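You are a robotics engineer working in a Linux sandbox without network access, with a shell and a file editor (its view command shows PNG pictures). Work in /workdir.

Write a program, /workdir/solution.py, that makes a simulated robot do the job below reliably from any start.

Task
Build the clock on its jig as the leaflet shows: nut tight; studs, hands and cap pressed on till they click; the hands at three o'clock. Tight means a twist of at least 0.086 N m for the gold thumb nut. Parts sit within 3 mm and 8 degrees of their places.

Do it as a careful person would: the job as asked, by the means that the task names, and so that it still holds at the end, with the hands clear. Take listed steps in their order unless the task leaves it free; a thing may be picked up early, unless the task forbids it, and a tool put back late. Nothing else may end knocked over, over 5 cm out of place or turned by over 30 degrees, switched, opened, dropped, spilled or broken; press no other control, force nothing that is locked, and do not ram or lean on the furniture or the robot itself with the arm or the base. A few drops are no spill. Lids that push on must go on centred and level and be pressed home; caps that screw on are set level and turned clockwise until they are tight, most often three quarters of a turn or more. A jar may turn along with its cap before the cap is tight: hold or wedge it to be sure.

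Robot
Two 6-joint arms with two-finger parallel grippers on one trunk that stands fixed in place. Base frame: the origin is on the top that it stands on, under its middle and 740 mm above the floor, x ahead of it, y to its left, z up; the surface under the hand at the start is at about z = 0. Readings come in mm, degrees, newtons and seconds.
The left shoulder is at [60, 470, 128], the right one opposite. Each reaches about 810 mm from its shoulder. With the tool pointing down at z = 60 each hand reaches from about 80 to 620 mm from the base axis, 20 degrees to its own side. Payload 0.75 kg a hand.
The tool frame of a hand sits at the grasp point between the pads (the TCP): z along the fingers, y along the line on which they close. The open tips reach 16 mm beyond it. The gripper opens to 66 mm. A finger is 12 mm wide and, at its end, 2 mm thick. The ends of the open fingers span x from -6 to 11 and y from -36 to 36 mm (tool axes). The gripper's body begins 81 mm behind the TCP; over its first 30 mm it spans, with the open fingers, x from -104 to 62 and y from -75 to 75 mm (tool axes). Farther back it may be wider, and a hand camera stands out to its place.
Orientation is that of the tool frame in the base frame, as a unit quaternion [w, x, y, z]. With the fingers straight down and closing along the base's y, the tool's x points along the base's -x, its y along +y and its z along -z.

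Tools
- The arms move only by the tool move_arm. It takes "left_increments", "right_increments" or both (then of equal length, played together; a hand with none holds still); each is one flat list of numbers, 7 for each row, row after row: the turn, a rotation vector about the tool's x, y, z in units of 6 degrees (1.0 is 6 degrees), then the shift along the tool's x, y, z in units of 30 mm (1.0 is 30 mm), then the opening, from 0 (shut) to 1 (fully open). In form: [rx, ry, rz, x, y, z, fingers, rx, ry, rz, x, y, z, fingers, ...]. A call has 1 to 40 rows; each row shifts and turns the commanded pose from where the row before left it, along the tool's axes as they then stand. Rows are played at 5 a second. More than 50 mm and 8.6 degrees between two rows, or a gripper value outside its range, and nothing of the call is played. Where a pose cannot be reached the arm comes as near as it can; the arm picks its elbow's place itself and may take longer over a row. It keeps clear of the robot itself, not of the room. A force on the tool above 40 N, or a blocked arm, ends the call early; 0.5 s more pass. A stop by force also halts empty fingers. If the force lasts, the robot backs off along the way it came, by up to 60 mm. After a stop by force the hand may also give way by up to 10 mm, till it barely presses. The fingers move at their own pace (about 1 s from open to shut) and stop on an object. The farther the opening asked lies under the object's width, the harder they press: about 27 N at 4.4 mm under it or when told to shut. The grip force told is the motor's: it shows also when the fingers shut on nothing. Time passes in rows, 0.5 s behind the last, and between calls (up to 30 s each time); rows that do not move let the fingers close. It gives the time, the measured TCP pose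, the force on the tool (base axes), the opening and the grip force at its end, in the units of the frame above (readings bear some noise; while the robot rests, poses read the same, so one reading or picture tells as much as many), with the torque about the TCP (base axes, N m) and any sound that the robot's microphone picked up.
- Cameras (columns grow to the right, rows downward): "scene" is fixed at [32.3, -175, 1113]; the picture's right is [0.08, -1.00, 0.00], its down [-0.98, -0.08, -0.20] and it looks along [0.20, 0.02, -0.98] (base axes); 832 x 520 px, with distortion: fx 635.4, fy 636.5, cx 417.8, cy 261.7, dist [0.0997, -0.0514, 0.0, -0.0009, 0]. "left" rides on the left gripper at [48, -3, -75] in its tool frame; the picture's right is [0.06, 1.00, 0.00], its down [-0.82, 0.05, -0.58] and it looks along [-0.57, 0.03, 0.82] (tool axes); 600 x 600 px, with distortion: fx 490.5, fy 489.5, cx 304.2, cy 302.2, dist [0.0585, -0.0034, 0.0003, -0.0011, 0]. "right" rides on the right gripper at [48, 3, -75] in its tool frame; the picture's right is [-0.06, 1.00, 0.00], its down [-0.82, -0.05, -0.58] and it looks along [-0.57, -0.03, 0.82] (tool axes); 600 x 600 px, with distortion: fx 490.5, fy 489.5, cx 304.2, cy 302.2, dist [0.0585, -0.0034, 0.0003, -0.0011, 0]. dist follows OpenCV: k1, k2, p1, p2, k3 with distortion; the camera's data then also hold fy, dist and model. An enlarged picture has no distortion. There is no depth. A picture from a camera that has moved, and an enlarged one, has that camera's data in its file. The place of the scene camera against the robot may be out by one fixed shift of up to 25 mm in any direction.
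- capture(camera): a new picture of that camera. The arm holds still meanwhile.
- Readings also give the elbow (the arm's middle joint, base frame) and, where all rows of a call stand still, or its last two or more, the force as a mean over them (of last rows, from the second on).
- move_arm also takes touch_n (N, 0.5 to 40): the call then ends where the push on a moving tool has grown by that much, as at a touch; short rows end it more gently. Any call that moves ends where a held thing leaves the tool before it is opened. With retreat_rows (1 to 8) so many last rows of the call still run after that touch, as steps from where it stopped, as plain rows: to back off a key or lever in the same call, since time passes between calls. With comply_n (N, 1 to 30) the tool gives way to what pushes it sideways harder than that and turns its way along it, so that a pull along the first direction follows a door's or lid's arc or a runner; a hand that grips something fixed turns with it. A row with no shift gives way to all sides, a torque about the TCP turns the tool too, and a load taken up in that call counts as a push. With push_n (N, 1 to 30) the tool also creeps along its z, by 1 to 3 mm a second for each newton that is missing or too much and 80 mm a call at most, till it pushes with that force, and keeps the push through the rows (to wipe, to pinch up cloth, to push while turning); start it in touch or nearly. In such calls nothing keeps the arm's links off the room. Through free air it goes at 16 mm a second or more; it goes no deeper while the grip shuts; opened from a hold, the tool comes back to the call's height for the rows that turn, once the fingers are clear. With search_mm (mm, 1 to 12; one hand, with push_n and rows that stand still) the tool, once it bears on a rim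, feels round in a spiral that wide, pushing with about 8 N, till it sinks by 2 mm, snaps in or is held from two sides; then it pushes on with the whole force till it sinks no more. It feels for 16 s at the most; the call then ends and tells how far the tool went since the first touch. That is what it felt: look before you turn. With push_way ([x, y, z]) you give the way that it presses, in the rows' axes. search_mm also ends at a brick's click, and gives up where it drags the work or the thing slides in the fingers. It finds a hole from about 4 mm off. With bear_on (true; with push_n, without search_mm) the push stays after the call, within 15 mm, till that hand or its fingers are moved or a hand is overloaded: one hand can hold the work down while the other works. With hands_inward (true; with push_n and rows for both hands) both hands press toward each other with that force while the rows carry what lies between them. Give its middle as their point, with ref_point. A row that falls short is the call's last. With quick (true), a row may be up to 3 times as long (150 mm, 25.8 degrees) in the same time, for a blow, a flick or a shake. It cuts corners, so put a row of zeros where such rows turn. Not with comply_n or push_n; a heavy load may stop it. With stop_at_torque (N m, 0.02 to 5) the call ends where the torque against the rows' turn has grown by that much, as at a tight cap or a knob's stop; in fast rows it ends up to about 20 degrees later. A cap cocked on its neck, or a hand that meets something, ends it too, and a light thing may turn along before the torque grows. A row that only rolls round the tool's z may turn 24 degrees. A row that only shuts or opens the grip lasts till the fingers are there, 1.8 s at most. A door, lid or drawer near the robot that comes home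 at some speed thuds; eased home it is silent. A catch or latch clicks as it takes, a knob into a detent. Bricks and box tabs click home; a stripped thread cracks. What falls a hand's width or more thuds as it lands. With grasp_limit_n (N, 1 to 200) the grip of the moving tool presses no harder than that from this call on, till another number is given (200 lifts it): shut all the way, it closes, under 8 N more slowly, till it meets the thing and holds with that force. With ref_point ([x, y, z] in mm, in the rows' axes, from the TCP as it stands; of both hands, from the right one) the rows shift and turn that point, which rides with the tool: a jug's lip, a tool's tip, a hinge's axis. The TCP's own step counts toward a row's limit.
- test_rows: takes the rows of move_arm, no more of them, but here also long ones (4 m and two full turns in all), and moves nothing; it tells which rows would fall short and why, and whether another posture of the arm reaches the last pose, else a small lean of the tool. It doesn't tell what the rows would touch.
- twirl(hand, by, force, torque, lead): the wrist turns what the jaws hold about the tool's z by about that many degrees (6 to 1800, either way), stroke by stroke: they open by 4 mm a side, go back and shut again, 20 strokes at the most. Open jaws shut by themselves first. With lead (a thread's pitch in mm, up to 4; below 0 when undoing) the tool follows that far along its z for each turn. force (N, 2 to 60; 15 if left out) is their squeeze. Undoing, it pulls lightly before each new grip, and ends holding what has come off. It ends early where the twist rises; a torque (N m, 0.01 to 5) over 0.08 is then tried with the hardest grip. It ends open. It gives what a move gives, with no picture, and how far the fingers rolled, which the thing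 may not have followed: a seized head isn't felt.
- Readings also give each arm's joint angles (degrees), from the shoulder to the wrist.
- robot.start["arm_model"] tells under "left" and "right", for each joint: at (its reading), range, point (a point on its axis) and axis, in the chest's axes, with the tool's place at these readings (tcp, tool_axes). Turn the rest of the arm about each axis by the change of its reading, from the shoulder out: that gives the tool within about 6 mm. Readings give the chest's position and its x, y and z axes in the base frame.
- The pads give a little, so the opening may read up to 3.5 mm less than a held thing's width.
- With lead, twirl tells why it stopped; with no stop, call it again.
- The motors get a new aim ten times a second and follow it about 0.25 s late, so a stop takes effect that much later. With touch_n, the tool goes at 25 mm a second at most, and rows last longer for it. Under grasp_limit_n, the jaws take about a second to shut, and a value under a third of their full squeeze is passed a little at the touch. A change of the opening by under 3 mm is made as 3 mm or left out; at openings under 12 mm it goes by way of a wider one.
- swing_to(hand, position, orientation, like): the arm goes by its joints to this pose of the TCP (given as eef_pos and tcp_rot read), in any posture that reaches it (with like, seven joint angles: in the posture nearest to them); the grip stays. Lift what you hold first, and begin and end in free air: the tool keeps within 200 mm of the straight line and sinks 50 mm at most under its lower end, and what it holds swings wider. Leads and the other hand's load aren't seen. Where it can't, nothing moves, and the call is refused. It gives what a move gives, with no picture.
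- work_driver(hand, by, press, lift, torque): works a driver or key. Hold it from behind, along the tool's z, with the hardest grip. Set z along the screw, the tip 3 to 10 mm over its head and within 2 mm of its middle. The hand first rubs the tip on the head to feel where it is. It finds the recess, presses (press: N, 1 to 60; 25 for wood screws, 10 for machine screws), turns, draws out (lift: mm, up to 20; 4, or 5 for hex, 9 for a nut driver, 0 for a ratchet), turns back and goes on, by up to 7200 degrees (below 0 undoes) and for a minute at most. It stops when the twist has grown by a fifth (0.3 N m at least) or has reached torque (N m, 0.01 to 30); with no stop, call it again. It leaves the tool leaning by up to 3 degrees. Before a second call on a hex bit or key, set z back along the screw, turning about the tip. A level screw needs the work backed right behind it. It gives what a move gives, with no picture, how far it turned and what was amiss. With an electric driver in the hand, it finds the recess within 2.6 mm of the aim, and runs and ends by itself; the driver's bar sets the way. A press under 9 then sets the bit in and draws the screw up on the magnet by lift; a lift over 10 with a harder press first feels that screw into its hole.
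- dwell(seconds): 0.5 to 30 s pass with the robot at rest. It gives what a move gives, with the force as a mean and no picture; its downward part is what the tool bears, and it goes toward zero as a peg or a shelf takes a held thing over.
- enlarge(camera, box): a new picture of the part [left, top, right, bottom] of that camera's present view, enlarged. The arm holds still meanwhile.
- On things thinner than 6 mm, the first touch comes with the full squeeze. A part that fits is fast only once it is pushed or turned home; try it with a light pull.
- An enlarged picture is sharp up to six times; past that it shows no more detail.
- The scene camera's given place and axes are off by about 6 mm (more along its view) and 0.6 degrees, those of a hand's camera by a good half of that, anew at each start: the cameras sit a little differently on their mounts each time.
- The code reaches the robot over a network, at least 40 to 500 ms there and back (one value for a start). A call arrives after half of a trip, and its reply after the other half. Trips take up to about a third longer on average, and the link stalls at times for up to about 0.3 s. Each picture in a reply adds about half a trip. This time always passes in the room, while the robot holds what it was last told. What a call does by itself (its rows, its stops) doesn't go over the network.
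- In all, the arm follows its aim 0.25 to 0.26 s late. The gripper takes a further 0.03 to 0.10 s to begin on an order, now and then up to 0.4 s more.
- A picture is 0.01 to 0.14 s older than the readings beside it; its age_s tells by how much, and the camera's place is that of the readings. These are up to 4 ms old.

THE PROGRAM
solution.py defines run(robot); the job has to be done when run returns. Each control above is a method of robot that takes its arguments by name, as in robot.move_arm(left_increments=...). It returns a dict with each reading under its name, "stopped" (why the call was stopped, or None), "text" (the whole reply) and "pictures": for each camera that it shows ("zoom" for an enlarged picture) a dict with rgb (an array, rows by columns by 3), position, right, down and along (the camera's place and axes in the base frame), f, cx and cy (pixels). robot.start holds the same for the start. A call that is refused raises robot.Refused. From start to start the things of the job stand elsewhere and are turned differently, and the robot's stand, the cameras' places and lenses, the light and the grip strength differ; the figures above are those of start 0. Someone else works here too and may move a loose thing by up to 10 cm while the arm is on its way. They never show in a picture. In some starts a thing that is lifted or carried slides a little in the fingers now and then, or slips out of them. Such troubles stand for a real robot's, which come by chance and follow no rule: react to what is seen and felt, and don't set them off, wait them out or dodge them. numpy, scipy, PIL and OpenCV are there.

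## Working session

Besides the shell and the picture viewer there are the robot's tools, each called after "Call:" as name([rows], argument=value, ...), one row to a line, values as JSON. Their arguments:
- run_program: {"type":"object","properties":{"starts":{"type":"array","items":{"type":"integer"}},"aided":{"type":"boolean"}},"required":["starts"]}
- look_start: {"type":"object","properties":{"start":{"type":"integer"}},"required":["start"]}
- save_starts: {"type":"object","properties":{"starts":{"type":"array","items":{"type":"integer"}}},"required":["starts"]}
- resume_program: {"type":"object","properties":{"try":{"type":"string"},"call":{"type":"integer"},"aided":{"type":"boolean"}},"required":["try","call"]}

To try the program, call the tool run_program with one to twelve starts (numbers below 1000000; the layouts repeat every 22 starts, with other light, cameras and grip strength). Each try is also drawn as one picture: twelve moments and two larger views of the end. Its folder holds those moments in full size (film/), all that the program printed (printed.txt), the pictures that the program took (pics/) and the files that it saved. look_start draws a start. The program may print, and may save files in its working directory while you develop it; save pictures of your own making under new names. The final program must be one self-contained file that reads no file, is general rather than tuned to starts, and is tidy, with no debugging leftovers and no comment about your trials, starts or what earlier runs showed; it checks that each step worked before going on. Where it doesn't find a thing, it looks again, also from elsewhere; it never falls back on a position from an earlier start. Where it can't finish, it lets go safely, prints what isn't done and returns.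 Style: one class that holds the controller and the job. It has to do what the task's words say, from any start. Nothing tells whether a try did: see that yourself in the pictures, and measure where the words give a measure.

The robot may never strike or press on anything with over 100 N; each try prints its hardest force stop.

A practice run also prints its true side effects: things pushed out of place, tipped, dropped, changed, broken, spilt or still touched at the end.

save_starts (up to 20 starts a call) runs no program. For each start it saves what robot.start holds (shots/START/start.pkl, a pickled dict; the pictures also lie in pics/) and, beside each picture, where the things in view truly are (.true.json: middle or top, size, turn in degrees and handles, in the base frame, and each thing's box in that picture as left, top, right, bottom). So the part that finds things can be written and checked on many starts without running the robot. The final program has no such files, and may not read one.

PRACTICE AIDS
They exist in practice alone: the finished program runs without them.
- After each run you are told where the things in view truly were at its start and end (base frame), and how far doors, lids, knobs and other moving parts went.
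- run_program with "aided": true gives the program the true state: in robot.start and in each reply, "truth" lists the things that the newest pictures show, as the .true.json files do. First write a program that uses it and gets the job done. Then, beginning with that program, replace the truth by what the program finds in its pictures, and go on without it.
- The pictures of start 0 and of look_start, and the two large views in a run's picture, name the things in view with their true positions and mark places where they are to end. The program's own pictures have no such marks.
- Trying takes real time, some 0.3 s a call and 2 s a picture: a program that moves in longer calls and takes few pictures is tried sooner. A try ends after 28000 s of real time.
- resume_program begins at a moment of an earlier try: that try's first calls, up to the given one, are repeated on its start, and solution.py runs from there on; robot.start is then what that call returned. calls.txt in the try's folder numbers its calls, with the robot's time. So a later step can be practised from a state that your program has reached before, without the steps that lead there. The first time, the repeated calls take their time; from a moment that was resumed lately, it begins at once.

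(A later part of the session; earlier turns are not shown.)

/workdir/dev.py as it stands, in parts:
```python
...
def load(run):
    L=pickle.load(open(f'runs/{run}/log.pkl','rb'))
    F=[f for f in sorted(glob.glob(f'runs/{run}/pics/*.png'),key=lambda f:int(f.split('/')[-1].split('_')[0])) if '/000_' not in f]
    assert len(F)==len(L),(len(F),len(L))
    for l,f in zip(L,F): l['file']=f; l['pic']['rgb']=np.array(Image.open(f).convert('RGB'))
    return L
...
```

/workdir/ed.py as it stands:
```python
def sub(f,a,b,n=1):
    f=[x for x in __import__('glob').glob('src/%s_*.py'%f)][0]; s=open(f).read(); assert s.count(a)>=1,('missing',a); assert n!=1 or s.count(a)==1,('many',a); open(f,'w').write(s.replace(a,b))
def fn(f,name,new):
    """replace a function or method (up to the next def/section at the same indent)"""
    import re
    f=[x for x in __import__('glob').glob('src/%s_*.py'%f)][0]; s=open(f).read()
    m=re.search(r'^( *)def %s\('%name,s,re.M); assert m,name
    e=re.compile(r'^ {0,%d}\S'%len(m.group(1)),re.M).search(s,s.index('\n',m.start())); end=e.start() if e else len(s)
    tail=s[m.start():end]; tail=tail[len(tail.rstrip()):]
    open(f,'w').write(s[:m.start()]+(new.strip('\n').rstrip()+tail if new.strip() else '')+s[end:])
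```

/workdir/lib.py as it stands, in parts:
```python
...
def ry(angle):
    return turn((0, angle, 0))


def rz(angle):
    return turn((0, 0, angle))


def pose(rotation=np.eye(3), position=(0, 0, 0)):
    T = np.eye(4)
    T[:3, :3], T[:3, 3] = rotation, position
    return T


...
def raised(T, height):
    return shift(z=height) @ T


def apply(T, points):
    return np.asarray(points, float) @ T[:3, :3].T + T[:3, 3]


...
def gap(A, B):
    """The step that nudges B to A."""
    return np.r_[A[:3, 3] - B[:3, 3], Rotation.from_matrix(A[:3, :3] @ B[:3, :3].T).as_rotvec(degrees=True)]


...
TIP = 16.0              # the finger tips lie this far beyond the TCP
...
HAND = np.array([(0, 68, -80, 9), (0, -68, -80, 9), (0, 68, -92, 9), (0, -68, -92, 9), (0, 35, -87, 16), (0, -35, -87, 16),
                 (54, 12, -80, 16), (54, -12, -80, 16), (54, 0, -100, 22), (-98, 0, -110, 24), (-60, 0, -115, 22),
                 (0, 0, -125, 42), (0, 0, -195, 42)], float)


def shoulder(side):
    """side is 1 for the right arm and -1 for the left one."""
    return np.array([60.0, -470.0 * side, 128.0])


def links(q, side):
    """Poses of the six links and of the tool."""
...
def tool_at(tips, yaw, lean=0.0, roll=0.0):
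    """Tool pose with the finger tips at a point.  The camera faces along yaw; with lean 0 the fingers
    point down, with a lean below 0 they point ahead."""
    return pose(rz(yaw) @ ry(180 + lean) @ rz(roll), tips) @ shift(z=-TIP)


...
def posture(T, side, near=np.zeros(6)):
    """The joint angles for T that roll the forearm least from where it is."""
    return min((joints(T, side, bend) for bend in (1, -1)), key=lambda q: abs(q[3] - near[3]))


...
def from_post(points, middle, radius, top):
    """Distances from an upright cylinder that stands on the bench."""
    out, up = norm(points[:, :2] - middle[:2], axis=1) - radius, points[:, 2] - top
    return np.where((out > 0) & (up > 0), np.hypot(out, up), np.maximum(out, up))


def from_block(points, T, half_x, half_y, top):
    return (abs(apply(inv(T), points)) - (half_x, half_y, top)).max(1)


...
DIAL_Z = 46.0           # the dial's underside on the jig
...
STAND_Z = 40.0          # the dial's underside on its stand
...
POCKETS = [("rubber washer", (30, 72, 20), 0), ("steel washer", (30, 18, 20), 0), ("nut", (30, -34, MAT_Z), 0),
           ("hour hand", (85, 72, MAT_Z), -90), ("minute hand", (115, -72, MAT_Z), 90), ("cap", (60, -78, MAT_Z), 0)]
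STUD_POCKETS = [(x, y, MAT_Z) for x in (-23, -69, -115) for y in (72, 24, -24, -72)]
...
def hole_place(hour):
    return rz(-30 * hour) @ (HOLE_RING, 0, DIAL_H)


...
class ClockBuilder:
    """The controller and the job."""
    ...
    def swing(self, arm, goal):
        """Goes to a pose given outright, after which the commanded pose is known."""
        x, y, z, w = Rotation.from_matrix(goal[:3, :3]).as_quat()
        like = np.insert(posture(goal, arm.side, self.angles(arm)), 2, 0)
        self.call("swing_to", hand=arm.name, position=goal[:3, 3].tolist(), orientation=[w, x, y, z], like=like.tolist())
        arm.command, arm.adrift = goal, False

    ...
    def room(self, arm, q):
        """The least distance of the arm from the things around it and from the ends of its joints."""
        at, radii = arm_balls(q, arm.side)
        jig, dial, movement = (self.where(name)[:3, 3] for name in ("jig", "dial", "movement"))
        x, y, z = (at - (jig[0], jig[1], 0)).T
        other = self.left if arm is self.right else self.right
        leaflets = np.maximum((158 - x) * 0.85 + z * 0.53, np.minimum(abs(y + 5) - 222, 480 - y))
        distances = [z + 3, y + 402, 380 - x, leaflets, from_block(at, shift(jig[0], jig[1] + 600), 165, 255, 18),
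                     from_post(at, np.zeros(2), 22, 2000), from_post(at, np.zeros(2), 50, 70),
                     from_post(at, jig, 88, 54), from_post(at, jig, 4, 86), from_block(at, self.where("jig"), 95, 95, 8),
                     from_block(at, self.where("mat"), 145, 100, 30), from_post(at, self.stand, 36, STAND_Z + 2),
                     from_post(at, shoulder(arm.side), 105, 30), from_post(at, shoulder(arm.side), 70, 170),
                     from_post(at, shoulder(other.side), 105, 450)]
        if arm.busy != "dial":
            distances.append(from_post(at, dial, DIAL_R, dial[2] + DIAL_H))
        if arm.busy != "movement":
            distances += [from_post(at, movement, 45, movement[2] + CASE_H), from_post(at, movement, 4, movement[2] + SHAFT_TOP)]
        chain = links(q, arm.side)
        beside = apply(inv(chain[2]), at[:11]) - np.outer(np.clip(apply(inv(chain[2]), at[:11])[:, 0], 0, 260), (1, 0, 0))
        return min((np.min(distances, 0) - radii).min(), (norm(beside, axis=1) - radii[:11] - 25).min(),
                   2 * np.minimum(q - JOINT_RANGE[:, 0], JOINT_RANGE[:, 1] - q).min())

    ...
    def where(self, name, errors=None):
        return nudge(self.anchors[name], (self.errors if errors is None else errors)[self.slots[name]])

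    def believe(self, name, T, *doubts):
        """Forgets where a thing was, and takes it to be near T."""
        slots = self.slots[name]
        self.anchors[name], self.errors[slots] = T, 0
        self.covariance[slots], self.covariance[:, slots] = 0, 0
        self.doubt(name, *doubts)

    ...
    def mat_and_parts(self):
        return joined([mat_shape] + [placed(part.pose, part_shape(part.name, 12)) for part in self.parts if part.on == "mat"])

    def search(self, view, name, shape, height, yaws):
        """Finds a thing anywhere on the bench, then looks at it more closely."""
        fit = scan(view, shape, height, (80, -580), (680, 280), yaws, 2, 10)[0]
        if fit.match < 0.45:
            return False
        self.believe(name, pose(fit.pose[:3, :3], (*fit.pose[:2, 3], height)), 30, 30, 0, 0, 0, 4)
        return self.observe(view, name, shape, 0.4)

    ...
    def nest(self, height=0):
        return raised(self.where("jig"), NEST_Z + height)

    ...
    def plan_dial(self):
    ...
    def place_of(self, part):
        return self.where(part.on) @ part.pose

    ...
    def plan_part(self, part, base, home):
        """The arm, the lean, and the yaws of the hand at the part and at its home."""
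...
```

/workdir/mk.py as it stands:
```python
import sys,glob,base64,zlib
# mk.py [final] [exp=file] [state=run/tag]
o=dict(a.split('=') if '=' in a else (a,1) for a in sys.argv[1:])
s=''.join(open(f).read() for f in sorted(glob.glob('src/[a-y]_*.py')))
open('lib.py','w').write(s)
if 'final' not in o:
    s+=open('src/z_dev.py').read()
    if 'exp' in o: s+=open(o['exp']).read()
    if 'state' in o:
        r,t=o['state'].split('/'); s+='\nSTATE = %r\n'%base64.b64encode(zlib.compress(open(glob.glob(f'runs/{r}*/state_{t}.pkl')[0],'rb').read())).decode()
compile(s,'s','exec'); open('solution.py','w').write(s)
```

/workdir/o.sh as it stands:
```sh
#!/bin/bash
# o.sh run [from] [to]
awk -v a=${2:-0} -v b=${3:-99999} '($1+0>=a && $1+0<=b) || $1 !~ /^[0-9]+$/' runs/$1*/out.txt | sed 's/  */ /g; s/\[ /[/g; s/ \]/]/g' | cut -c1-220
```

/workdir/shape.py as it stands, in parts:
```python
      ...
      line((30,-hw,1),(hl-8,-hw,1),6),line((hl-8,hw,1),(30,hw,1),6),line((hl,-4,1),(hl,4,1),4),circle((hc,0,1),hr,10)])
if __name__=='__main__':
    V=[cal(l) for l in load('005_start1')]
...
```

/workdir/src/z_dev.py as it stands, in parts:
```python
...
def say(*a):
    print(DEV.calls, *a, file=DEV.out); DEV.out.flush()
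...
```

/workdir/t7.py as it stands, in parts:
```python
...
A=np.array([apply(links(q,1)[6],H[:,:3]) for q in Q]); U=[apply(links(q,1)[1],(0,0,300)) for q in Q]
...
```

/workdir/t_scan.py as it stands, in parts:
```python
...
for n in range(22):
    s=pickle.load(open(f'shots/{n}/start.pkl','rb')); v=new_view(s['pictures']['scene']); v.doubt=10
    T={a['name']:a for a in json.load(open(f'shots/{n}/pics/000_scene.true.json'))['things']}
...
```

```bash
cd /workdir && cat >> t7.py <<'E'
from scipy.optimize import least_squares
P=A.reshape(-1,3); r=norm((P-s)[:,:2],axis=1); z=P[:,2]
Ts=[links(q,1)[6] for q in Q]
def model(x):
    R,h,rr,r2,f0,f1,y0,y1=x
    H=np.vstack([HAND,[(0,sg*(y0+y1*b),16-b,f0+f1*b) for sg in (1,-1) for b in (0,20,40,60)]])
    P=np.vstack([apply(T,H[:,:3]) for T in Ts])
    d=np.minimum(from_post(P,s,R-rr,h-rr)-rr,from_post(P,s,r2,150)).reshape(len(Q),-1)-H[:,3]
    return np.minimum(d.min(1),up-40)
for x0 in ([125,90,5,65,4,.17,34,.28],[125,90,60,55,4,.17,34,.28],[100,70,10,50,20,.17,34,.28]):
    f=least_squares(model,x0,loss='soft_l1',f_scale=3); print(np.round(f.x,2).tolist(),np.percentile(f.fun,[0,5,25,50,75,95,100]))
E
python3 t7.py | tail -3; ./o.sh 024_start2 | tail -22 | cut -c1-200
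```

```text
[113.56, 86.07, 2.05, 45.2, 15.09, 0.29, 27.95, 0.13] [-23. -13.  -4.  -0.   4.  11.  17.]
[113.62, 87.06, 3.83, 45.24, 14.2, 0.3, 29.18, 0.11] [-23. -12.  -4.  -0.   4.  11.  17.]
[116.57, 85.56, -241.51, 54.59, 15.29, -0.34, 25.92, 0.83] [-29. -16.  -5.  -0.   4.  13.  20.]
368 576s travel/take r n4 tips [206. -449.1 67.6] err [-0.5 0.2 21.2] 0.2 F [0 0 5] w 66.0
368 Traceback (most recent call last):
 File "solution.py", line 1408, in run
 main(self); mark(self, 'end')
 ~~~~^^^^^^
 File "solution.py", line 1414, in main
 def main(self): self.build()
 ~~~~~~~~~~^^
 File "solution.py", line 1335, in build
 self.fit_part("pearl stud" if hour % 3 else "gold stud", "dial", pose(position=hole_place(hour)))
 ~~~~~~~~~~~~~^^^^^^^^^^^^^^^^^^^^^^^^^^^^^^^^^^^^^^^^^^^^^^^^^^^^^^^^^^^^^^^^^^^^^^^^^^^^^^^^^^^^
 File "solution.py", line 1292, in fit_part
 self.take(arm, part, take_yaw, lean)
 ~~~~~~~~~^^^^^^^^^^^^^^^^^^^^^^^^^^^
 File "solution.py", line 1172, in take
 self.travel(arm, grip(32), opening=OPEN)
 ~~~~~~~~~~~^^^^^^^^^^^^^^^^^^^^^^^^^^^^^
 File "solution.py", line 782, in travel
 raise Unfinished("the %s arm was stopped on its way" % arm.name)
<run_path>.Unfinished: the right arm was stopped on its way

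368 MARK fail cpu 70
```

```bash
cd /workdir && cat dev.py; for f in t3 t4 t5; do echo "== $f"; cat $f.py; done; ls shots/0 shots/0/pics; python3 -c "
import json;d=json.load(open('shots/0/pics/000_scene.true.json'));print(str(d)[:1500])"
```

```text
import pickle,glob,json,numpy as np,cv2
from PIL import Image
np.set_printoptions(suppress=True,linewidth=200,precision=2)
def load(run):
    L=pickle.load(open(f'runs/{run}/log.pkl','rb'))
    F=[f for f in sorted(glob.glob(f'runs/{run}/pics/*.png'),key=lambda f:int(f.split('/')[-1].split('_')[0])) if '/000_' not in f]
    assert len(F)==len(L),(len(F),len(L))
    for l,f in zip(L,F): l['file']=f; l['pic']['rgb']=np.array(Image.open(f).convert('RGB'))
    return L
def sheet(ims,cols,w,out='v/a.png',labels=None):
    ims=[cv2.resize(np.ascontiguousarray(i),(w,int(i.shape[0]*w/i.shape[1])),interpolation=cv2.INTER_AREA if i.shape[1]>w else cv2.INTER_CUBIC) for i in ims]
    h=max(i.shape[0] for i in ims); W=np.zeros((h*((len(ims)+cols-1)//cols),w*cols,3),np.uint8)
    for k,i in enumerate(ims):
        if i.ndim==2: i=np.dstack([i]*3)
        if labels: cv2.putText(i,str(labels[k]),(3,14),0,.45,(255,255,0))
        W[k//cols*h:k//cols*h+i.shape[0],k%cols*w:k%cols*w+w]=i
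    Image.fromarray(W).save(out)
def bright(im,g=.6): return (255*(im/255.)**g).astype(np.uint8)
== t3
from dev import *
import lib; from lib import *
from scipy.optimize import least_squares
np.set_printoptions(suppress=True,precision=2,linewidth=200)
V,parts=pickle.load(open('views.pkl','rb'))
def fitp(make,x,poses):
    x=np.array(x,float)
    for reach in (7,5,3,2.5):
        obs=[]
        for v in V:
          for P in poses:
            T=inv(v.camera)@P; eye=inv(T)[:3,3]; o=make(x,eye); at,n=drawn(v,T,o); off,f=edge_offsets(v,at,n,o[:,6:],reach); k=f&in_sight(v,at)
            if k.sum()>10: obs.append((v,T,eye,k,at+n*off[:,None],n))
        def res(x): return np.concatenate([((pixels(v,apply(T,make(x,eye)[:,:3]))-t)*n).sum(1)[k] for v,T,eye,k,t,n in obs])
        r=least_squares(res,x,loss='cauchy',f_scale=.5,diff_step=None,x_scale=1); x=r.x
    print(x,len(obs),np.median(abs(r.fun)).round(2))
for name,x0 in (('hour hand',[0,0,7.5,8,2.5,3.7,30.4,6,42.6,1]),('minute hand',[-2,0,7.5,8,1.7,3.1,46,4,63.5,1])):
    c=KINDS[name].colour
    def make(x,eye):
        b=((13,x[5]),(x[6],x[7]),(x[8],0.6)); C=[(a,-y,x[9]) for a,y in b]+[(a,y,x[9]) for a,y in b[::-1]]
        return moved(shift(x[0],x[1]),np.vstack([drum(eye,x[2],0,x[3],c,18),arc(np.array([0,0,x[3]]),x[4],12,DARK if 'min' in name else -c)]+[line(C[k],C[k+1],12,c) for k in (0,1,3,4)]))
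    fitp(make,x0,[p.pose for p in parts if p.name==name])
fitp(lambda x,eye: arc(np.array([0,0,x[1]]),x[0],36,GOLD),[8.8,9.5],[p.pose for p in parts if p.name=='gold stud' and p.on=='mat'])
for n in ('pearl stud','cap','gold stud'):
    fitp(lambda x,eye: drum(eye,x[0],x[2],x[1],KINDS[n].colour,18),[KINDS[n].radius,9.5,0.1],[p.pose for p in parts if p.name==n and p.on=='mat'])
== t4
import pickle,glob,sys
from lib import *
np.set_printoptions(suppress=True,precision=2,linewidth=200)
for r,cs in (('023_start0',[52,54,56,58,60,62,64]),('018_start0',[1,10,12,25,27]),('014_start0',[37,40])):
    log,_=pickle.load(open('runs/%s/log.pkl'%r,'rb'))
    for c in cs:
            d=log[c][2]
            q=d['dev']['q']; qc=posture(d['dev']['command'],1,q); J=jacobian(q,1)
            tau=np.degrees(J[:3].T@d['right_contact_force'])/1000+J[3:].T@d['right_moment']
            print(c,qc-q-trail(q,1,0*q),-tau,d['right_contact_force'])
== t5
import pickle,re,collections
from lib import *
np.set_printoptions(suppress=True,precision=1,linewidth=200)
o=pickle.load(open('runs/025_start0/probe.pkl','rb'))
B=collections.defaultdict(list); OK=[]
for q,t in o:
    m=re.search(r'\(row (\d+): ([^;]*);',t)
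    if not m: OK+=list(q); continue
    n=int(m.group(1))
    if n>2: B[m.group(2)].append((q[n-2]+q[n-3])/2); OK+=list(q[:n-3])
print({k:len(v) for k,v in B.items()},len(OK))
pickle.dump((dict(B),OK),open('bound.pkl','wb'))
for k,v in B.items():
    if 'body' not in k: print(k,np.array(v)[:6])
Q=np.array(B["the arm would meet the robot's body"])
import matplotlib; matplotlib.use('Agg'); import matplotlib.pyplot as plt
f,ax=plt.subplots(2,3,figsize=(13,8)); ax=ax.ravel()
ax[0].scatter(Q[:,1],Q[:,2],c=Q[:,4],s=9); ax[0].set_title('q2,q3 col q5')
ax[1].scatter(Q[:,5],Q[:,4],c=Q[:,2],s=9); ax[1].set_title('q6,q5 col q3')
P=[]
for q in Q:
    at,r=arm_balls(q,1); at=at[:13]; d=norm((at-shoulder(1))[:,:2],axis=1)-r[:13]; i=d.argmin(); P.append((d[i],at[i,2],i))
P=np.array(P); s=ax[2].scatter(P[:,0],P[:,1],c=P[:,2],s=9,cmap='tab20'); plt.colorbar(s)
ax[3].scatter(Q[:,0],P[:,0],c=P[:,1],s=9)
ax[4].scatter(Q[:,5],P[:,0],c=P[:,1],s=9)
ax[5].scatter(Q[:,3],Q[:,2],c=P[:,0],s=9)
plt.tight_layout(); plt.savefig('v/a.png',dpi=95)
shots/0:
pics
start.pkl

shots/0/pics:
000_left.json
000_left.png
000_left.true.json
000_right.json
000_right.png
000_right.true.json
000_scene.json
000_scene.png
000_scene.true.json
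{'time_s': 0.0, 'things': [{'name': 'clock movement', 'centre': [436.0, 119.0, 30.0], 'size': [56.0, 82.0, 61.0], 'yaw': -3.0, 'tilt': 0, 'foot_top_z': [0.0, 61.0], 'box': [254, 145, 301, 180]}, {'name': 'poured dial', 'centre': [261.0, -19.0, 43.0], 'size': [176.0, 176.0, 6.0], 'yaw': -41.0, 'tilt': 0, 'foot_top_z': [40.0, 46.0], 'box': [287, 208, 390, 309]}, {'name': 'rubber washer', 'centre': [340.0, -316.0, 22.0], 'size': [26.0, 26.0, 4.0], 'yaw': 98.0, 'tilt': 0, 'foot_top_z': [20.0, 24.0], 'box': [504, 223, 519, 237]}, {'name': 'steel washer', 'centre': [347.0, -369.0, 21.0], 'size': [29.0, 29.0, 2.0], 'yaw': 98.0, 'tilt': 0, 'foot_top_z': [20.0, 22.0], 'box': [533, 220, 550, 236]}, {'name': 'gold thumb nut', 'centre': [354.0, -421.0, 16.0], 'size': [24.0, 24.0, 10.0], 'yaw': 98.0, 'tilt': 0, 'foot_top_z': [11.0, 21.0], 'box': [563, 220, 578, 235]}, {'name': 'gold stud', 'centre': [261.0, -472.0, 14.0], 'size': [18.0, 18.0, 17.0], 'yaw': 98.0, 'tilt': 0, 'foot_top_z': [6.0, 23.0], 'box': [592, 276, 603, 287]}, {'name': 'gold stud', 'centre': [300.0, -418.0, 14.0], 'size': [18.0, 18.0, 17.0], 'yaw': 98.0, 'tilt': 0, 'foot_top_z': [6.0, 23.0], 'box': [562, 251, 573, 262]}, {'name': 'gold stud', 'centre': [203.0, -383.0, 14.0], 'size': [18.0, 18.0, 17.0], 'yaw': 98.0, 'tilt': 0, 'foot_top_z': [6.0, 23.0], 'box': [540, 305, 551, 316]}, {'name': 'gold stud', 'centre': [209.0, -430.0, 14.0], 'size': [18.0, 18.0, 17.0], 'yaw': 98.0, 'tilt': 0, 'foot_top_z': [6.0, 23.0], 'box':
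```

```bash
cd /workdir && cat > /tmp/e.py <<'E'
from ed import *
sub('a','''                 (0, 0, -125, 42), (0, 0, -195, 42)], float)
''','''                 (0, 0, -125, 42), (0, 0, -195, 42)], float)
FINGERS = np.array([(0, side * (34 + 0.28 * back), TIP - back, 4 + 0.17 * back) for side in (1, -1) for back in (0, 20, 40, 60)])
''')
sub('a','''def from_block(''','''def from_itself(q, side):
    """How far the hand stays from the arm's foot and from its forearm."""
    chain, balls = links(q, side), np.vstack([HAND, FINGERS])
    at = apply(chain[6], balls[:, :3])
    foot = np.minimum(from_post(at, shoulder(side), 135, 100), from_post(at, shoulder(side), 75, 160)) - np.minimum(balls[:, 3], 28)
    beside = apply(inv(chain[2]), at[:11])
    beside[:, 0] -= np.clip(beside[:, 0], 0, 260)
    return min(3 * foot.min(), (norm(beside, axis=1) - HAND[:11, 3] - 25).min())


def from_block(''')
sub('d','''                     from_post(at, shoulder(arm.side), 105, 30), from_post(at, shoulder(arm.side), 70, 170),
''','')
sub('d','''        chain = links(q, arm.side)
        beside = apply(inv(chain[2]), at[:11]) - np.outer(np.clip(apply(inv(chain[2]), at[:11])[:, 0], 0, 260), (1, 0, 0))
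        return min((np.min(distances, 0) - radii).min(), (norm(beside, axis=1) - radii[:11] - 25).min(),
''','''        return min((np.min(distances, 0) - radii).min(), from_itself(q, arm.side),
''')
E
python3 /tmp/e.py 2>&1 || PYTHONPATH=. python3 /tmp/e.py; python3 mk.py
cat > t8.py <<'E'
import pickle,json,sys,lib
from lib import *
from multiprocessing import Pool
np.set_printoptions(suppress=True,precision=0,linewidth=220)
def world(n):
    st=pickle.load(open(f'shots/{n}/start.pkl','rb')); out=[]
    lib.say=lambda *a: out.append(a)
    b=ClockBuilder(SimpleNamespace(start=st))
    for name, place, yaw in POCKETS + [("pearl stud", place, 0) for place in STUD_POCKETS]:
        b.parts.append(SimpleNamespace(name=name, on="mat", pose=pose(rz(yaw), place)))
    for name, shape, height, yaws in (("dial", dial_shape, STAND_Z, range(0, 360, 5)),("jig", jig_shape, 0, range(-12, 13, 2)),("mat", b.mat_and_parts(), 0, range(-30, 31, 3)),("movement", movement_shape, 0, range(0, 90, 6))):
        assert b.search(b.scene, name, shape, height, yaws),(n,name)
    b.stand=b.where('dial')[:3,3]
    return b,out
def job(n):
    b,out=world(n)
    b.believe('movement',b.nest(),1,1,1,1,1,1); b.plan_dial(); s='%d %s %s %.0f |'%(n,*out[-1][1:])
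    b.right.busy=b.left.busy=None; b.believe('dial',raised(b.where('jig'),DIAL_Z),1,1,1,1,1,1)
    for p in b.parts:
        home=pose(position=hole_place(b.parts.index(p))) if 'stud' in p.name else pose(rz(-90*('hour' in p.name)),(0,0,15))
        b.plan_part(p,'dial',home); r=out[-1][2]
        if r[0]<12 or r[1] or 'hand' in p.name: s+=' %s%s r%.0f'%(p.name[:3],r,norm((b.place_of(p)[:3,3]-shoulder(1))[:2]))
    return s
if __name__=='__main__':
    B,OK=pickle.load(open('bound.pkl','rb')); print(np.percentile([from_itself(q,1) for q in B["the arm would meet the robot's body"]],[0,50,90,100]))
    for s in Pool(8).map(job,range(22)): print(s.replace('. ',' ').replace('  ',' '))
E
nproc; time python3 t8.py
```

```text
2
[-120.  -45.  -14.   18.]multiprocessing.pool.RemoteTraceback: 
"""
Traceback (most recent call last):
  File "/workdir/t8.py", line 20, in job
    home=pose(position=hole_place(b.parts.index(p))) if 'stud' in p.name else pose(rz(-90*('hour' in p.name)),(0,0,15))
                                  ~~~~~~~~~~~~~^^^
ValueError: The truth value of an array with more than one element is ambiguous. Use a.any() or a.all()
"""

The above exception was the direct cause of the following exception:

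Traceback (most recent call last):
  File "/workdir/t8.py", line 26, in <module>
    for s in Pool(8).map(job,range(22)): print(s.replace('. ',' ').replace('  ',' '))
             ~~~~~~~~~~~^^^^^^^^^^^^^^^
ValueError: The truth value of an array with more than one element is ambiguous. Use a.any() or a.all()

real	3m5.953s
user	5m59.345s
sys	0m7.958s
```

```bash
cd /workdir && python3 - <<'E'
import json
for n in (0,5):
    d=json.load(open(f'shots/{n}/pics/000_scene.true.json')); print([(t['name'],t['yaw']) for t in d['things'] if 'stud' not in t['name']], [k for k in d])
E
cat > t8.py <<'E'
import os; os.environ['OMP_NUM_THREADS']=os.environ['OPENBLAS_NUM_THREADS']='1'
import pickle,json,sys,lib
from lib import *
from multiprocessing import Pool
cv2.setNumThreads(1)
np.set_printoptions(suppress=True,precision=0,linewidth=220)
def world(n):
    st=pickle.load(open(f'shots/{n}/start.pkl','rb')); out=[]
    lib.say=lambda *a: out.append(a)
    b=ClockBuilder(SimpleNamespace(start=st))
    if not b.parts:
      for name, place, yaw in POCKETS + [("pearl stud", place, 0) for place in STUD_POCKETS]:
        b.parts.append(SimpleNamespace(name=name, on="mat", pose=pose(rz(yaw), place)))
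    f=f'shots/{n}/world.pkl'
    if not os.path.exists(f):
      for name, shape, height, yaws in (("dial", dial_shape, STAND_Z, range(0, 360, 5)),("jig", jig_shape, 0, range(-12, 13, 2)),("mat", b.mat_and_parts(), 0, range(-30, 31, 3)),("movement", movement_shape, 0, range(0, 90, 6))):
        assert b.search(b.scene, name, shape, height, yaws),(n,name)
      pickle.dump({k:b.where(k) for k in b.anchors},open(f,'wb'))
    for k,T in pickle.load(open(f,'rb')).items(): b.believe(k,T,1,1,1,1,1,1)
    b.stand=b.where('dial')[:3,3]
    return b,out
def job(n):
    b,out=world(n)
    b.believe('movement',b.nest(),1,1,1,1,1,1); b.plan_dial(); s='%d %s %s %.0f |'%(n,*out[-1][1:])
    b.right.busy=b.left.busy=None; b.believe('dial',raised(b.where('jig'),DIAL_Z),1,1,1,1,1,1)
    for i,p in enumerate(b.parts):
        home=pose(position=hole_place(i)) if 'stud' in p.name else pose(rz(-90*('hour' in p.name)),(0,0,15))
        b.plan_part(p,'dial',home); r=out[-1][2]
        if r[0]<12 or r[1] or 'hand' in p.name: s+=' %s%s r%.0f'%(p.name[:3],r,norm((b.place_of(p)[:3,3]-shoulder(1))[:2]))
    return s
if __name__=='__main__':
    for s in Pool(2).map(job,range(22)): print(re.sub(r'\.? +',' ',s))
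E
time python3 t8.py
```

```text
[('clock movement', -3.0), ('poured dial', -41.0), ('rubber washer', 98.0), ('steel washer', 98.0), ('gold thumb nut', 98.0)] ['time_s', 'things']
[('clock movement', -26.0), ('poured dial', -55.0), ('rubber washer', 88.0), ('steel washer', 88.0), ('gold thumb nut', 88.0)] ['time_s', 'things']
0 right (165, 90) 29 | hou[24 0 53 45.] r361 min[ 24 0 68 -30.] r369 pea[20 10 15 45.] r263 pea[20 10 15 45.] r243 pea[ 15 20 15 -45.] r223 pea[ 15 20 15 135.] r200 pea[ 19 10 -30 105.] r187 pea[ 5 30 0 45.] r187 pea[ 6 30 15 45.] r159 pea[ 2 20 15 45.] r142 pea[ 5 20 0 45.] r140
1 right (200, 90) 29 | hou[24 0 48 45.] r381 min[ 24 0 48 -45.] r381 pea[20 10 30 45.] r284 pea[15 20 15 45.] r263 pea[15 20 15 15.] r249 pea[ 14 20 15 -45.] r246 pea[ 6 30 15 135.] r221 pea[ 13 20 -45 105.] r204 pea[ 8 30 90 45.] r211 pea[-0 30 30 45.] r181 pea[ 1 30 0 45.] r160 pea[11 20 0 45.] r151
2 right (195, 90) 29 | hou[24 0 52 45.] r378 min[ 24 0 52 -45.] r392 pea[ 15 20 15 -45.] r236 pea[ 15 20 15 135.] r217 pea[ 6 30 15 45.] r197 pea[ 6 20 -15 45.] r174 pea[14 20 0 45.] r162 pea[15 20 30 45.] r164
3 left (75, 90) 16 | hou[24 0 51 45.] r342 min[ 24 0 66 -30.] r357 pea[15 20 15 45.] r242 pea[15 20 15 45.] r225 pea[ 6 30 15 -45.] r202 pea[ 13 20 -30 135.] r181 pea[ 14 20 0 105.] r171 pea[15 20 30 75.] r175 pea[-2 30 15 45.] r165 pea[-9 30 30 45.] r139 pea[-39 10 15 45.] r125 pea[-28 10 -15 45.] r130
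4 right (165, 90) 29 | hou[24 0 39 46.] r386 min[ 14 20 54 -30.] r380 cap[14 20 45 45.] r324 pea[20 10 15 45.] r293 pea[17 10 15 45.] r268 pea[ 15 20 15 -45.] r256 pea[ 11 20 15 135.] r228 pea[ 14 10 -45 105.] r207 pea[ 8 30 90 45.] r223 pea[ 6 30 15 45.] r190 pea[ 5 20 -15 45.] r165 pea[ 9 20 15 45.] r151
5 right (195, 90) 29 | hou[24 0 43 45.] r404 min[ 21 0 43 -45.] r408 pea[ 20 10 15 -45.] r266 pea[ 18 10 0 135.] r243 pea[15 20 15 45.] r228 pea[ 13 20 -45 45.] r202 pea[ 17 10 -30 45.] r184
6 left (135, -90) 21 | hou[24 0 39 45.] r384 min[ 24 0 54 -30.] r366 pea[20 10 15 45.] r295 pea[15 20 15 45.] r267 pea[14 20 15 15.] r244 pea[ 15 20 15 -45.] r262 pea[ 7 20 30 135.] r229 pea[ 7 20 -45 105.] r203 pea[ 16 10 -30 75.] r185 pea[ 7 20 30 45.] r233 pea[ 2 30 15 45.] r196 pea[-5 30 0 45.] r164 pea[-5 30 15 45.] r141
7 right (200, 90) 29 | hou[24 0 47 45.] r395 min[ 24 0 47 -45.] r395 pea[ 20 10 30 -45.] r259 pea[ 15 20 15 135.] r234 pea[ 19 10 -15 105.] r218 pea[14 20 15 45.] r223 pea[ 6 30 15 45.] r194 pea[ 14 20 -15 45.] r174 pea[15 20 15 45.] r165
8 left (130, 90) 23 | hou[24 0 47 45.] r365 min[ 24 0 62 -30.] r365 pea[20 10 15 45.] r247 pea[ 15 20 15 -45.] r231 pea[ 15 20 15 135.] r205 pea[ 19 10 -30 105.] r187 pea[ 7 30 105 45.] r198 pea[ 6 30 15 45.] r166 pea[ 4 20 15 45.] r143 pea[-8 10 0 45.] r135
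9 right (195, 90) 29 | hou[24 0 46 60.] r440 min[14 20 76 -0.] r425 cap[14 20 45 45.] r370
10 left (130, -90) 24 | hou[24 0 43 45.] r382 min[ 24 0 58 -30.] r367 pea[20 10 15 45.] r292 pea[16 10 15 45.] r264 pea[15 20 15 15.] r243 pea[ 15 20 15 -45.] r258 pea[ 11 20 30 135.] r226 pea[ 10 20 -45 105.] r201 pea[ 17 10 -30 75.] r185 pea[10 20 75 45.] r229 pea[ 6 30 15 45.] r192 pea[-1 30 0 45.] r161 pea[ 0 30 15 45.] r140
11 right (200, 90) 29 | hou[24 0 54 45.] r354 min[ 24 0 54 -45.] r372 pea[15 20 15 45.] r253 pea[15 20 15 45.] r238 pea[ 18 10 -30 15.] r231 pea[ 6 30 15 -45.] r212 pea[ 6 20 -45 135.] r193 pea[ 16 10 -30 105.] r185 pea[18 10 45 75.] r190 pea[-5 30 30 45.] r173 pea[-8 30 15 45.] r150 pea[-4 20 15 45.] r139 pea[-11 10 0 45.] r145
12 left (130, 90) 24 | hou[24 0 45 45.] r378 min[ 16 0 135 45.] r392 cap[19 10 45 45.] r337 pea[ 20 10 15 -45.] r235 pea[15 20 15 45.] r196 pea[15 20 15 45.] r173 pea[14 20 0 45.] r161 pea[ 7 20 15 45.] r163
13 right (165, 90) 29 | hou[24 0 58 60.] r433 min[ 24 0 73 -16.] r441
14 left (135, 90) 19 | hou[24 0 41 45.] r371 min[ 24 0 56 -30.] r366 pea[ 20 10 15 -45.] r241 pea[ 20 10 15 135.] r212 pea[14 20 0 45.] r209 pea[15 20 15 45.] r175 pea[11 20 15 45.] r149 pea[-6 10 0 45.] r136
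15 right (195, -90) 29 | hou[24 0 52 44.] r374 min[ 24 0 67 -31.] r394 pea[15 20 15 45.] r188 pea[15 20 15 45.] r168 pea[15 20 15 45.] r161 pea[15 20 15 45.] r168
16 right (195, -90) 29 | hou[24 0 38 45.] r375 min[ 14 20 68 -15.] r385 cap[14 20 45 45.] r331 pea[20 10 15 45.] r197 pea[15 20 15 45.] r172 pea[12 20 0 45.] r157 pea[ 4 20 0 45.] r156
17 left (125, -90) 25 | hou[24 0 49 45.] r364 min[ 24 0 49 -45.] r372 pea[ 20 10 15 -45.] r225 pea[ 20 10 15 135.] r203 pea[13 20 15 45.] r189 pea[10 20 15 45.] r161 pea[11 20 15 45.] r144 pea[ 6 20 0 45.] r142
18 left (75, -90) 16 | hou[24 0 56 45.] r373 min[ 24 0 72 -30.] r399 pea[ 15 20 15 -45.] r225 pea[ 19 10 -15 135.] r212 pea[ 6 30 15 45.] r183 pea[ 14 20 -15 45.] r167 pea[15 20 15 45.] r164 pea[15 20 30 45.] r175
19 right (165, 90) 29 | hou[24 0 46 60.] r367 min[ 19 10 61 -15.] r350 pea[ 20 10 15 135.] r212 pea[15 20 15 75.] r169 pea[14 20 0 45.] r218 pea[15 20 15 45.] r179 pea[11 20 15 45.] r147 pea[-43 10 0 45.] r124
20 left (135, 90) 19 | hou[24 0 54 45.] r343 min[ 24 0 54 -45.] r365 pea[15 20 15 45.] r241 pea[15 20 15 45.] r227 pea[ 6 30 15 -45.] r199 pea[ 13 20 -30 135.] r182 pea[ 15 20 15 105.] r177 pea[15 10 45 75.] r185 pea[-6 30 30 45.] r159 pea[-11 30 30 45.] r138 pea[-27 10 0 45.] r131 pea[-17 10 0 45.] r142
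21 left (140, -90) 26 | hou[24 0 45 45.] r378 min[ 24 0 45 -45.] r372 pea[20 10 15 45.] r260 pea[ 15 20 15 -45.] r248 pea[ 15 20 15 135.] r219 pea[ 14 20 0 105.] r199 pea[10 20 45 45.] r215 pea[ 6 30 15 45.] r182 pea[ 6 30 15 45.] r156 pea[ 2 10 15 45.] r142
real	3m19.277s
user	6m1.624s
sys	0m4.029s
```

```bash
cd /workdir && python3 - <<'E'
import json,numpy as np,pickle
for n in range(22):
    d=json.load(open(f'shots/{n}/pics/000_scene.true.json')); S=np.array([t['centre'][:2] for t in d['things'] if 'stud' in t['name']]); r=np.hypot(*(S-(60,-470)).T); i=np.argsort(r)
    st=pickle.load(open(f'shots/{n}/start.pkl','rb'))
    print(n,len(S),r[i[:3]].round(),S[i[0]],st['arm_model']['right']['joints'][0]['point'] if n<3 else '',end=' | ')
E
cat > x7.py <<'E'
def main(self):
    R = self.right; out = []
    self.swing(R, tool_at((400, -300, 190), 20))
    T0 = R.command
    for op in (1, 0.42):
      for bearing in (0, 20):
        for z in (14.5, 45, 75):
          for dy in (0, 30, 90, 180):
            line_ = []
            for lean in (0, 10, 20, 30, 40, 50):
              rs = np.arange(200, 82, -3)
              Ts = [pose(position=(*(shoulder(1) + rz(bearing) @ (r, 0, 0))[:2], z)) @ pose(rz(bearing) @ ry(lean)) @ tool_at((0, 0, 0), dy - 8 * (dy == 180)) for r in rs]
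              rows = []; last = T0
              for T in Ts:
                  s = gap(T, last); A = last[:3, :3].T; rows.append(np.r_[A @ s[3:] / 6, A @ s[:3] / 30, op]); last = T
              t = self.robot._r.test_rows(right_increments=np.ravel(rows).tolist())['text']
              m = re.search(r'\(row (\d+): ([^;]*);', t)
              line_.append(int(rs[int(m.group(1)) - 1]) if m else 0)
              out.append((op, np.array([posture(T, 1) for T in Ts]), t))
            say(op, bearing, z, dy, line_)
    pickle.dump(out, open('probe.pkl', 'wb'))
E
python3 mk.py exp=x7.py
```

```text
Traceback (most recent call last):
  File "<stdin>", line 5, in <module>
KeyError: 'joints'
```

Call:
run_program(starts=[3])

```text
start 3: the program ran to its end; ended at 54 s after 289 calls; force stops 0; side effects: none; picture: runs/026_start3/film.png
truly, at the start (base frame, mm): clock movement middle [424.0, 90.0, 30.0], turned -31.0 degrees; poured dial middle [201.0, -24.0, 43.0], turned -85.0 degrees; rubber washer middle [334.0, -353.0, 22.0], turned 95.0 degrees; steel washer middle [339.0, -407.0, 21.0], turned 95.0 degrees; gold thumb nut middle [344.0, -459.0, 16.0], turned 95.0 degrees; gold stud middle [249.0, -505.0, 14.0], turned 95.0 degrees; gold stud middle [290.0, -453.0, 14.0], turned 95.0 degrees; gold stud middle [194.0, -414.0, 14.0], turned 95.0 degrees; gold stud middle [199.0, -462.0, 14.0], turned 95.0 degrees; pearl stud middle [190.0, -366.0, 14.0], turned 95.0 degrees; pearl stud middle [240.0, -410.0, 14.0], turned 95.0 degrees; pearl stud middle [203.0, -510.0, 14.0], turned 95.0 degrees; pearl stud middle [282.0, -358.0, 14.0], turned 95.0 degrees; pearl stud middle [245.0, -458.0, 14.0], turned 95.0 degrees; pearl stud middle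 [295.0, -501.0, 14.0], turned 95.0 degrees; pearl stud middle [286.0, -406.0, 14.0], turned 95.0 degrees
truly, at the end (base frame, mm): clock movement middle [424.0, 90.0, 30.0], turned -31.0 degrees; poured dial middle [201.0, -24.0, 43.0], turned -85.0 degrees; rubber washer middle [334.0, -353.0, 22.0], turned 95.0 degrees; steel washer middle [339.0, -407.0, 21.0], turned 95.0 degrees; gold thumb nut middle [344.0, -459.0, 16.0], turned 95.0 degrees; gold stud middle [249.0, -505.0, 14.0], turned 95.0 degrees; gold stud middle [290.0, -453.0, 14.0], turned 95.0 degrees; gold stud middle [194.0, -414.0, 14.0], turned 95.0 degrees; gold stud middle [199.0, -462.0, 14.0], turned 95.0 degrees; pearl stud middle [190.0, -366.0, 14.0], turned 95.0 degrees; pearl stud middle [240.0, -410.0, 14.0], turned 95.0 degrees; pearl stud middle [203.0, -510.0, 14.0], turned 95.0 degrees; pearl stud middle [282.0, -358.0, 14.0], turned 95.0 degrees; pearl stud middle [245.0, -458.0, 14.0], turned 95.0 degrees; pearl stud middle [295.0, -501.0, 14.0], turned 95.0 degrees; pearl stud middle [286.0, -406.0, 14.0], turned 95.0 degrees
```

```bash
cd /workdir && ./o.sh 026 | head -52
```

```text
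1 1 0 14.5 0 [134, 122, 110, 107, 104, 101]
1 1 0 14.5 30 [158, 146, 128, 128, 122, 122]
1 1 0 14.5 90 [167, 155, 143, 137, 134, 128]
1 1 0 14.5 180 [137, 125, 113, 110, 107, 101]
1 1 0 45 0 [122, 116, 116, 116, 113, 113]
1 1 0 45 30 [143, 137, 128, 128, 125, 122]
1 1 0 45 90 [158, 149, 140, 137, 134, 128]
1 1 0 45 180 [131, 119, 113, 116, 113, 113]
1 1 0 75 0 [119, 119, 116, 116, 113, 113]
1 1 0 75 30 [134, 131, 128, 119, 113, 104]
1 1 0 75 90 [146, 140, 134, 92, 89, 83]
1 1 0 75 180 [119, 113, 113, 116, 113, 113]
1 1 20 14.5 0 [134, 122, 113, 110, 107, 104]
1 1 20 14.5 30 [161, 149, 134, 131, 128, 128]
1 1 20 14.5 90 [170, 161, 149, 143, 140, 134]
1 1 20 14.5 180 [134, 116, 104, 101, 98, 92]
1 1 20 45 0 [122, 119, 116, 119, 116, 116]
1 1 20 45 30 [146, 140, 134, 134, 131, 128]
1 1 20 45 90 [164, 155, 146, 143, 140, 134]
1 1 20 45 180 [131, 110, 107, 110, 107, 107]
1 1 20 75 0 [119, 119, 116, 119, 116, 116]
1 1 20 75 30 [137, 137, 134, 125, 119, 92]
1 1 20 75 90 [149, 146, 119, 92, 89, 89]
1 1 20 75 180 [110, 107, 107, 110, 107, 107]
1 0.42 0 14.5 0 [134, 122, 110, 107, 104, 101]
1 0.42 0 14.5 30 [158, 146, 128, 128, 122, 122]
1 0.42 0 14.5 90 [167, 155, 143, 137, 134, 128]
1 0.42 0 14.5 180 [137, 125, 113, 110, 107, 101]
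1 0.42 0 45 0 [122, 116, 116, 116, 113, 113]
1 0.42 0 45 30 [143, 137, 128, 128, 125, 122]
1 0.42 0 45 90 [158, 149, 140, 137, 134, 128]
1 0.42 0 45 180 [131, 119, 113, 116, 113, 113]
1 0.42 0 75 0 [119, 119, 116, 116, 113, 113]
1 0.42 0 75 30 [134, 131, 128, 119, 113, 104]
1 0.42 0 75 90 [146, 140, 134, 92, 89, 83]
1 0.42 0 75 180 [119, 113, 113, 116, 113, 113]
1 0.42 20 14.5 0 [134, 122, 113, 110, 107, 104]
1 0.42 20 14.5 30 [161, 149, 134, 131, 128, 128]
1 0.42 20 14.5 90 [170, 161, 149, 143, 140, 134]
1 0.42 20 14.5 180 [134, 116, 104, 101, 98, 92]
1 0.42 20 45 0 [122, 119, 116, 119, 116, 116]
1 0.42 20 45 30 [146, 140, 134, 134, 131, 128]
1 0.42 20 45 90 [164, 155, 146, 143, 140, 134]
1 0.42 20 45 180 [131, 110, 107, 110, 107, 107]
1 0.42 20 75 0 [119, 119, 116, 119, 116, 116]
1 0.42 20 75 30 [137, 137, 134, 125, 119, 92]
1 0.42 20 75 90 [149, 146, 119, 92, 89, 89]
1 0.42 20 75 180 [110, 107, 107, 110, 107, 107]
1 MARK end cpu 5
```

```bash
cd /workdir && cat > t7.py <<'E'
import pickle
from lib import *
from scipy.optimize import least_squares
np.set_printoptions(suppress=True,precision=1,linewidth=220)
B,OK=pickle.load(open('bound.pkl','rb')); Q=list(B["the arm would meet the robot's body"]); s=shoulder(1); n0=len(Q)
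for op,q,t in pickle.load(open('runs/026_start3/probe.pkl','rb')):
    m=re.search(r'\(row (\d+): ([^;]*);',t)
    if op==1 and m: n=int(m.group(1)); Q.append((q[n-1]+q[n-2])/2)
Q=np.array(Q); Ts=np.array([links(q,1)[6] for q in Q])
def model(x):
    R,h,r2,x0,x1,y0,y1=x
    H=np.array([(a*(x0+x1*b),c*(y0+y1*b),16-b,1) for a,c in ((1,1),(1,0),(1,-1),(-1,1),(-1,0),(-1,-1)) for b in np.linspace(0,96,9)])
    P=(Ts@H.T).transpose(0,2,1)[...,:3].reshape(-1,3)
    return np.minimum(from_post(P,s,R,h),from_post(P,s,r2,150)).reshape(len(Q),-1).min(1)
for x0 in ([106,88,60,6,.3,36,.3],[100,70,60,6,.3,36,.3],[106,100,60,6,.3,36,.3]):
    f=least_squares(model,x0,loss='soft_l1',f_scale=3); print(np.round(f.x,2).tolist(),np.percentile(f.fun[:n0],[0,5,25,50,75,95,100]),np.percentile(f.fun[n0:],[0,5,25,50,75,95,100]))
for i in np.argsort(-f.fun)[:12]: print(Q[i],f.fun[i].round())
E
python3 t7.py
```

```text
[116.41, 76.5, 57.95, -2.76, 0.55, 35.06, 0.44] [-20.3 -10.1  -3.7   0.6   5.5  42.1 102.8] [-24.7 -12.4  -4.7  -2.    0.3   4.6  10.5]
[116.43, 76.47, 58.01, -2.76, 0.55, 34.82, 0.45] [-20.5 -10.3  -3.8   0.7   5.5  42.1 102.7] [-24.7 -12.4  -4.7  -1.9   0.3   4.6  10.4]
[116.43, 76.46, 57.99, -2.77, 0.55, 34.86, 0.45] [-20.5 -10.3  -3.8   0.7   5.5  42.1 102.8] [-24.7 -12.4  -4.7  -1.9   0.3   4.6  10.5]
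[ 44.   16.6 167.4 -20.6 -84.2  88.6] 103.0
[ 34.8  14.7 168.7 -27.6 -89.7  88.4] 101.0
[  12.   -14.2  154.6  -28.4   10.5 -143.6] 77.0
[  47.8   -9.9  172.7   42.1  -69.5 -101.5] 67.0
[ 42.   13.4 166.8 -56.1 -79.5  89.9] 66.0
[ 65.  -12.5 156.4  59.7  12.6 102.6] 62.0
[  17.4  -14.5  153.8  -41.    17.9 -118.9] 61.0
[  65.6  -16.3  171.8   54.2  -68.5 -109.8] 59.0
[-52.9   3.8 170.4 -59.  -81.5  94.9] 58.0
[ 54.7  -4.1 175.3  13.7 -63.2 -92.2] 58.0
[ 63.5   7.6 169.2  53.9 -75.6 -92.6] 58.0
[  66.6  -13.5  172.2   52.5  -67.6 -107. ] 57.0
```

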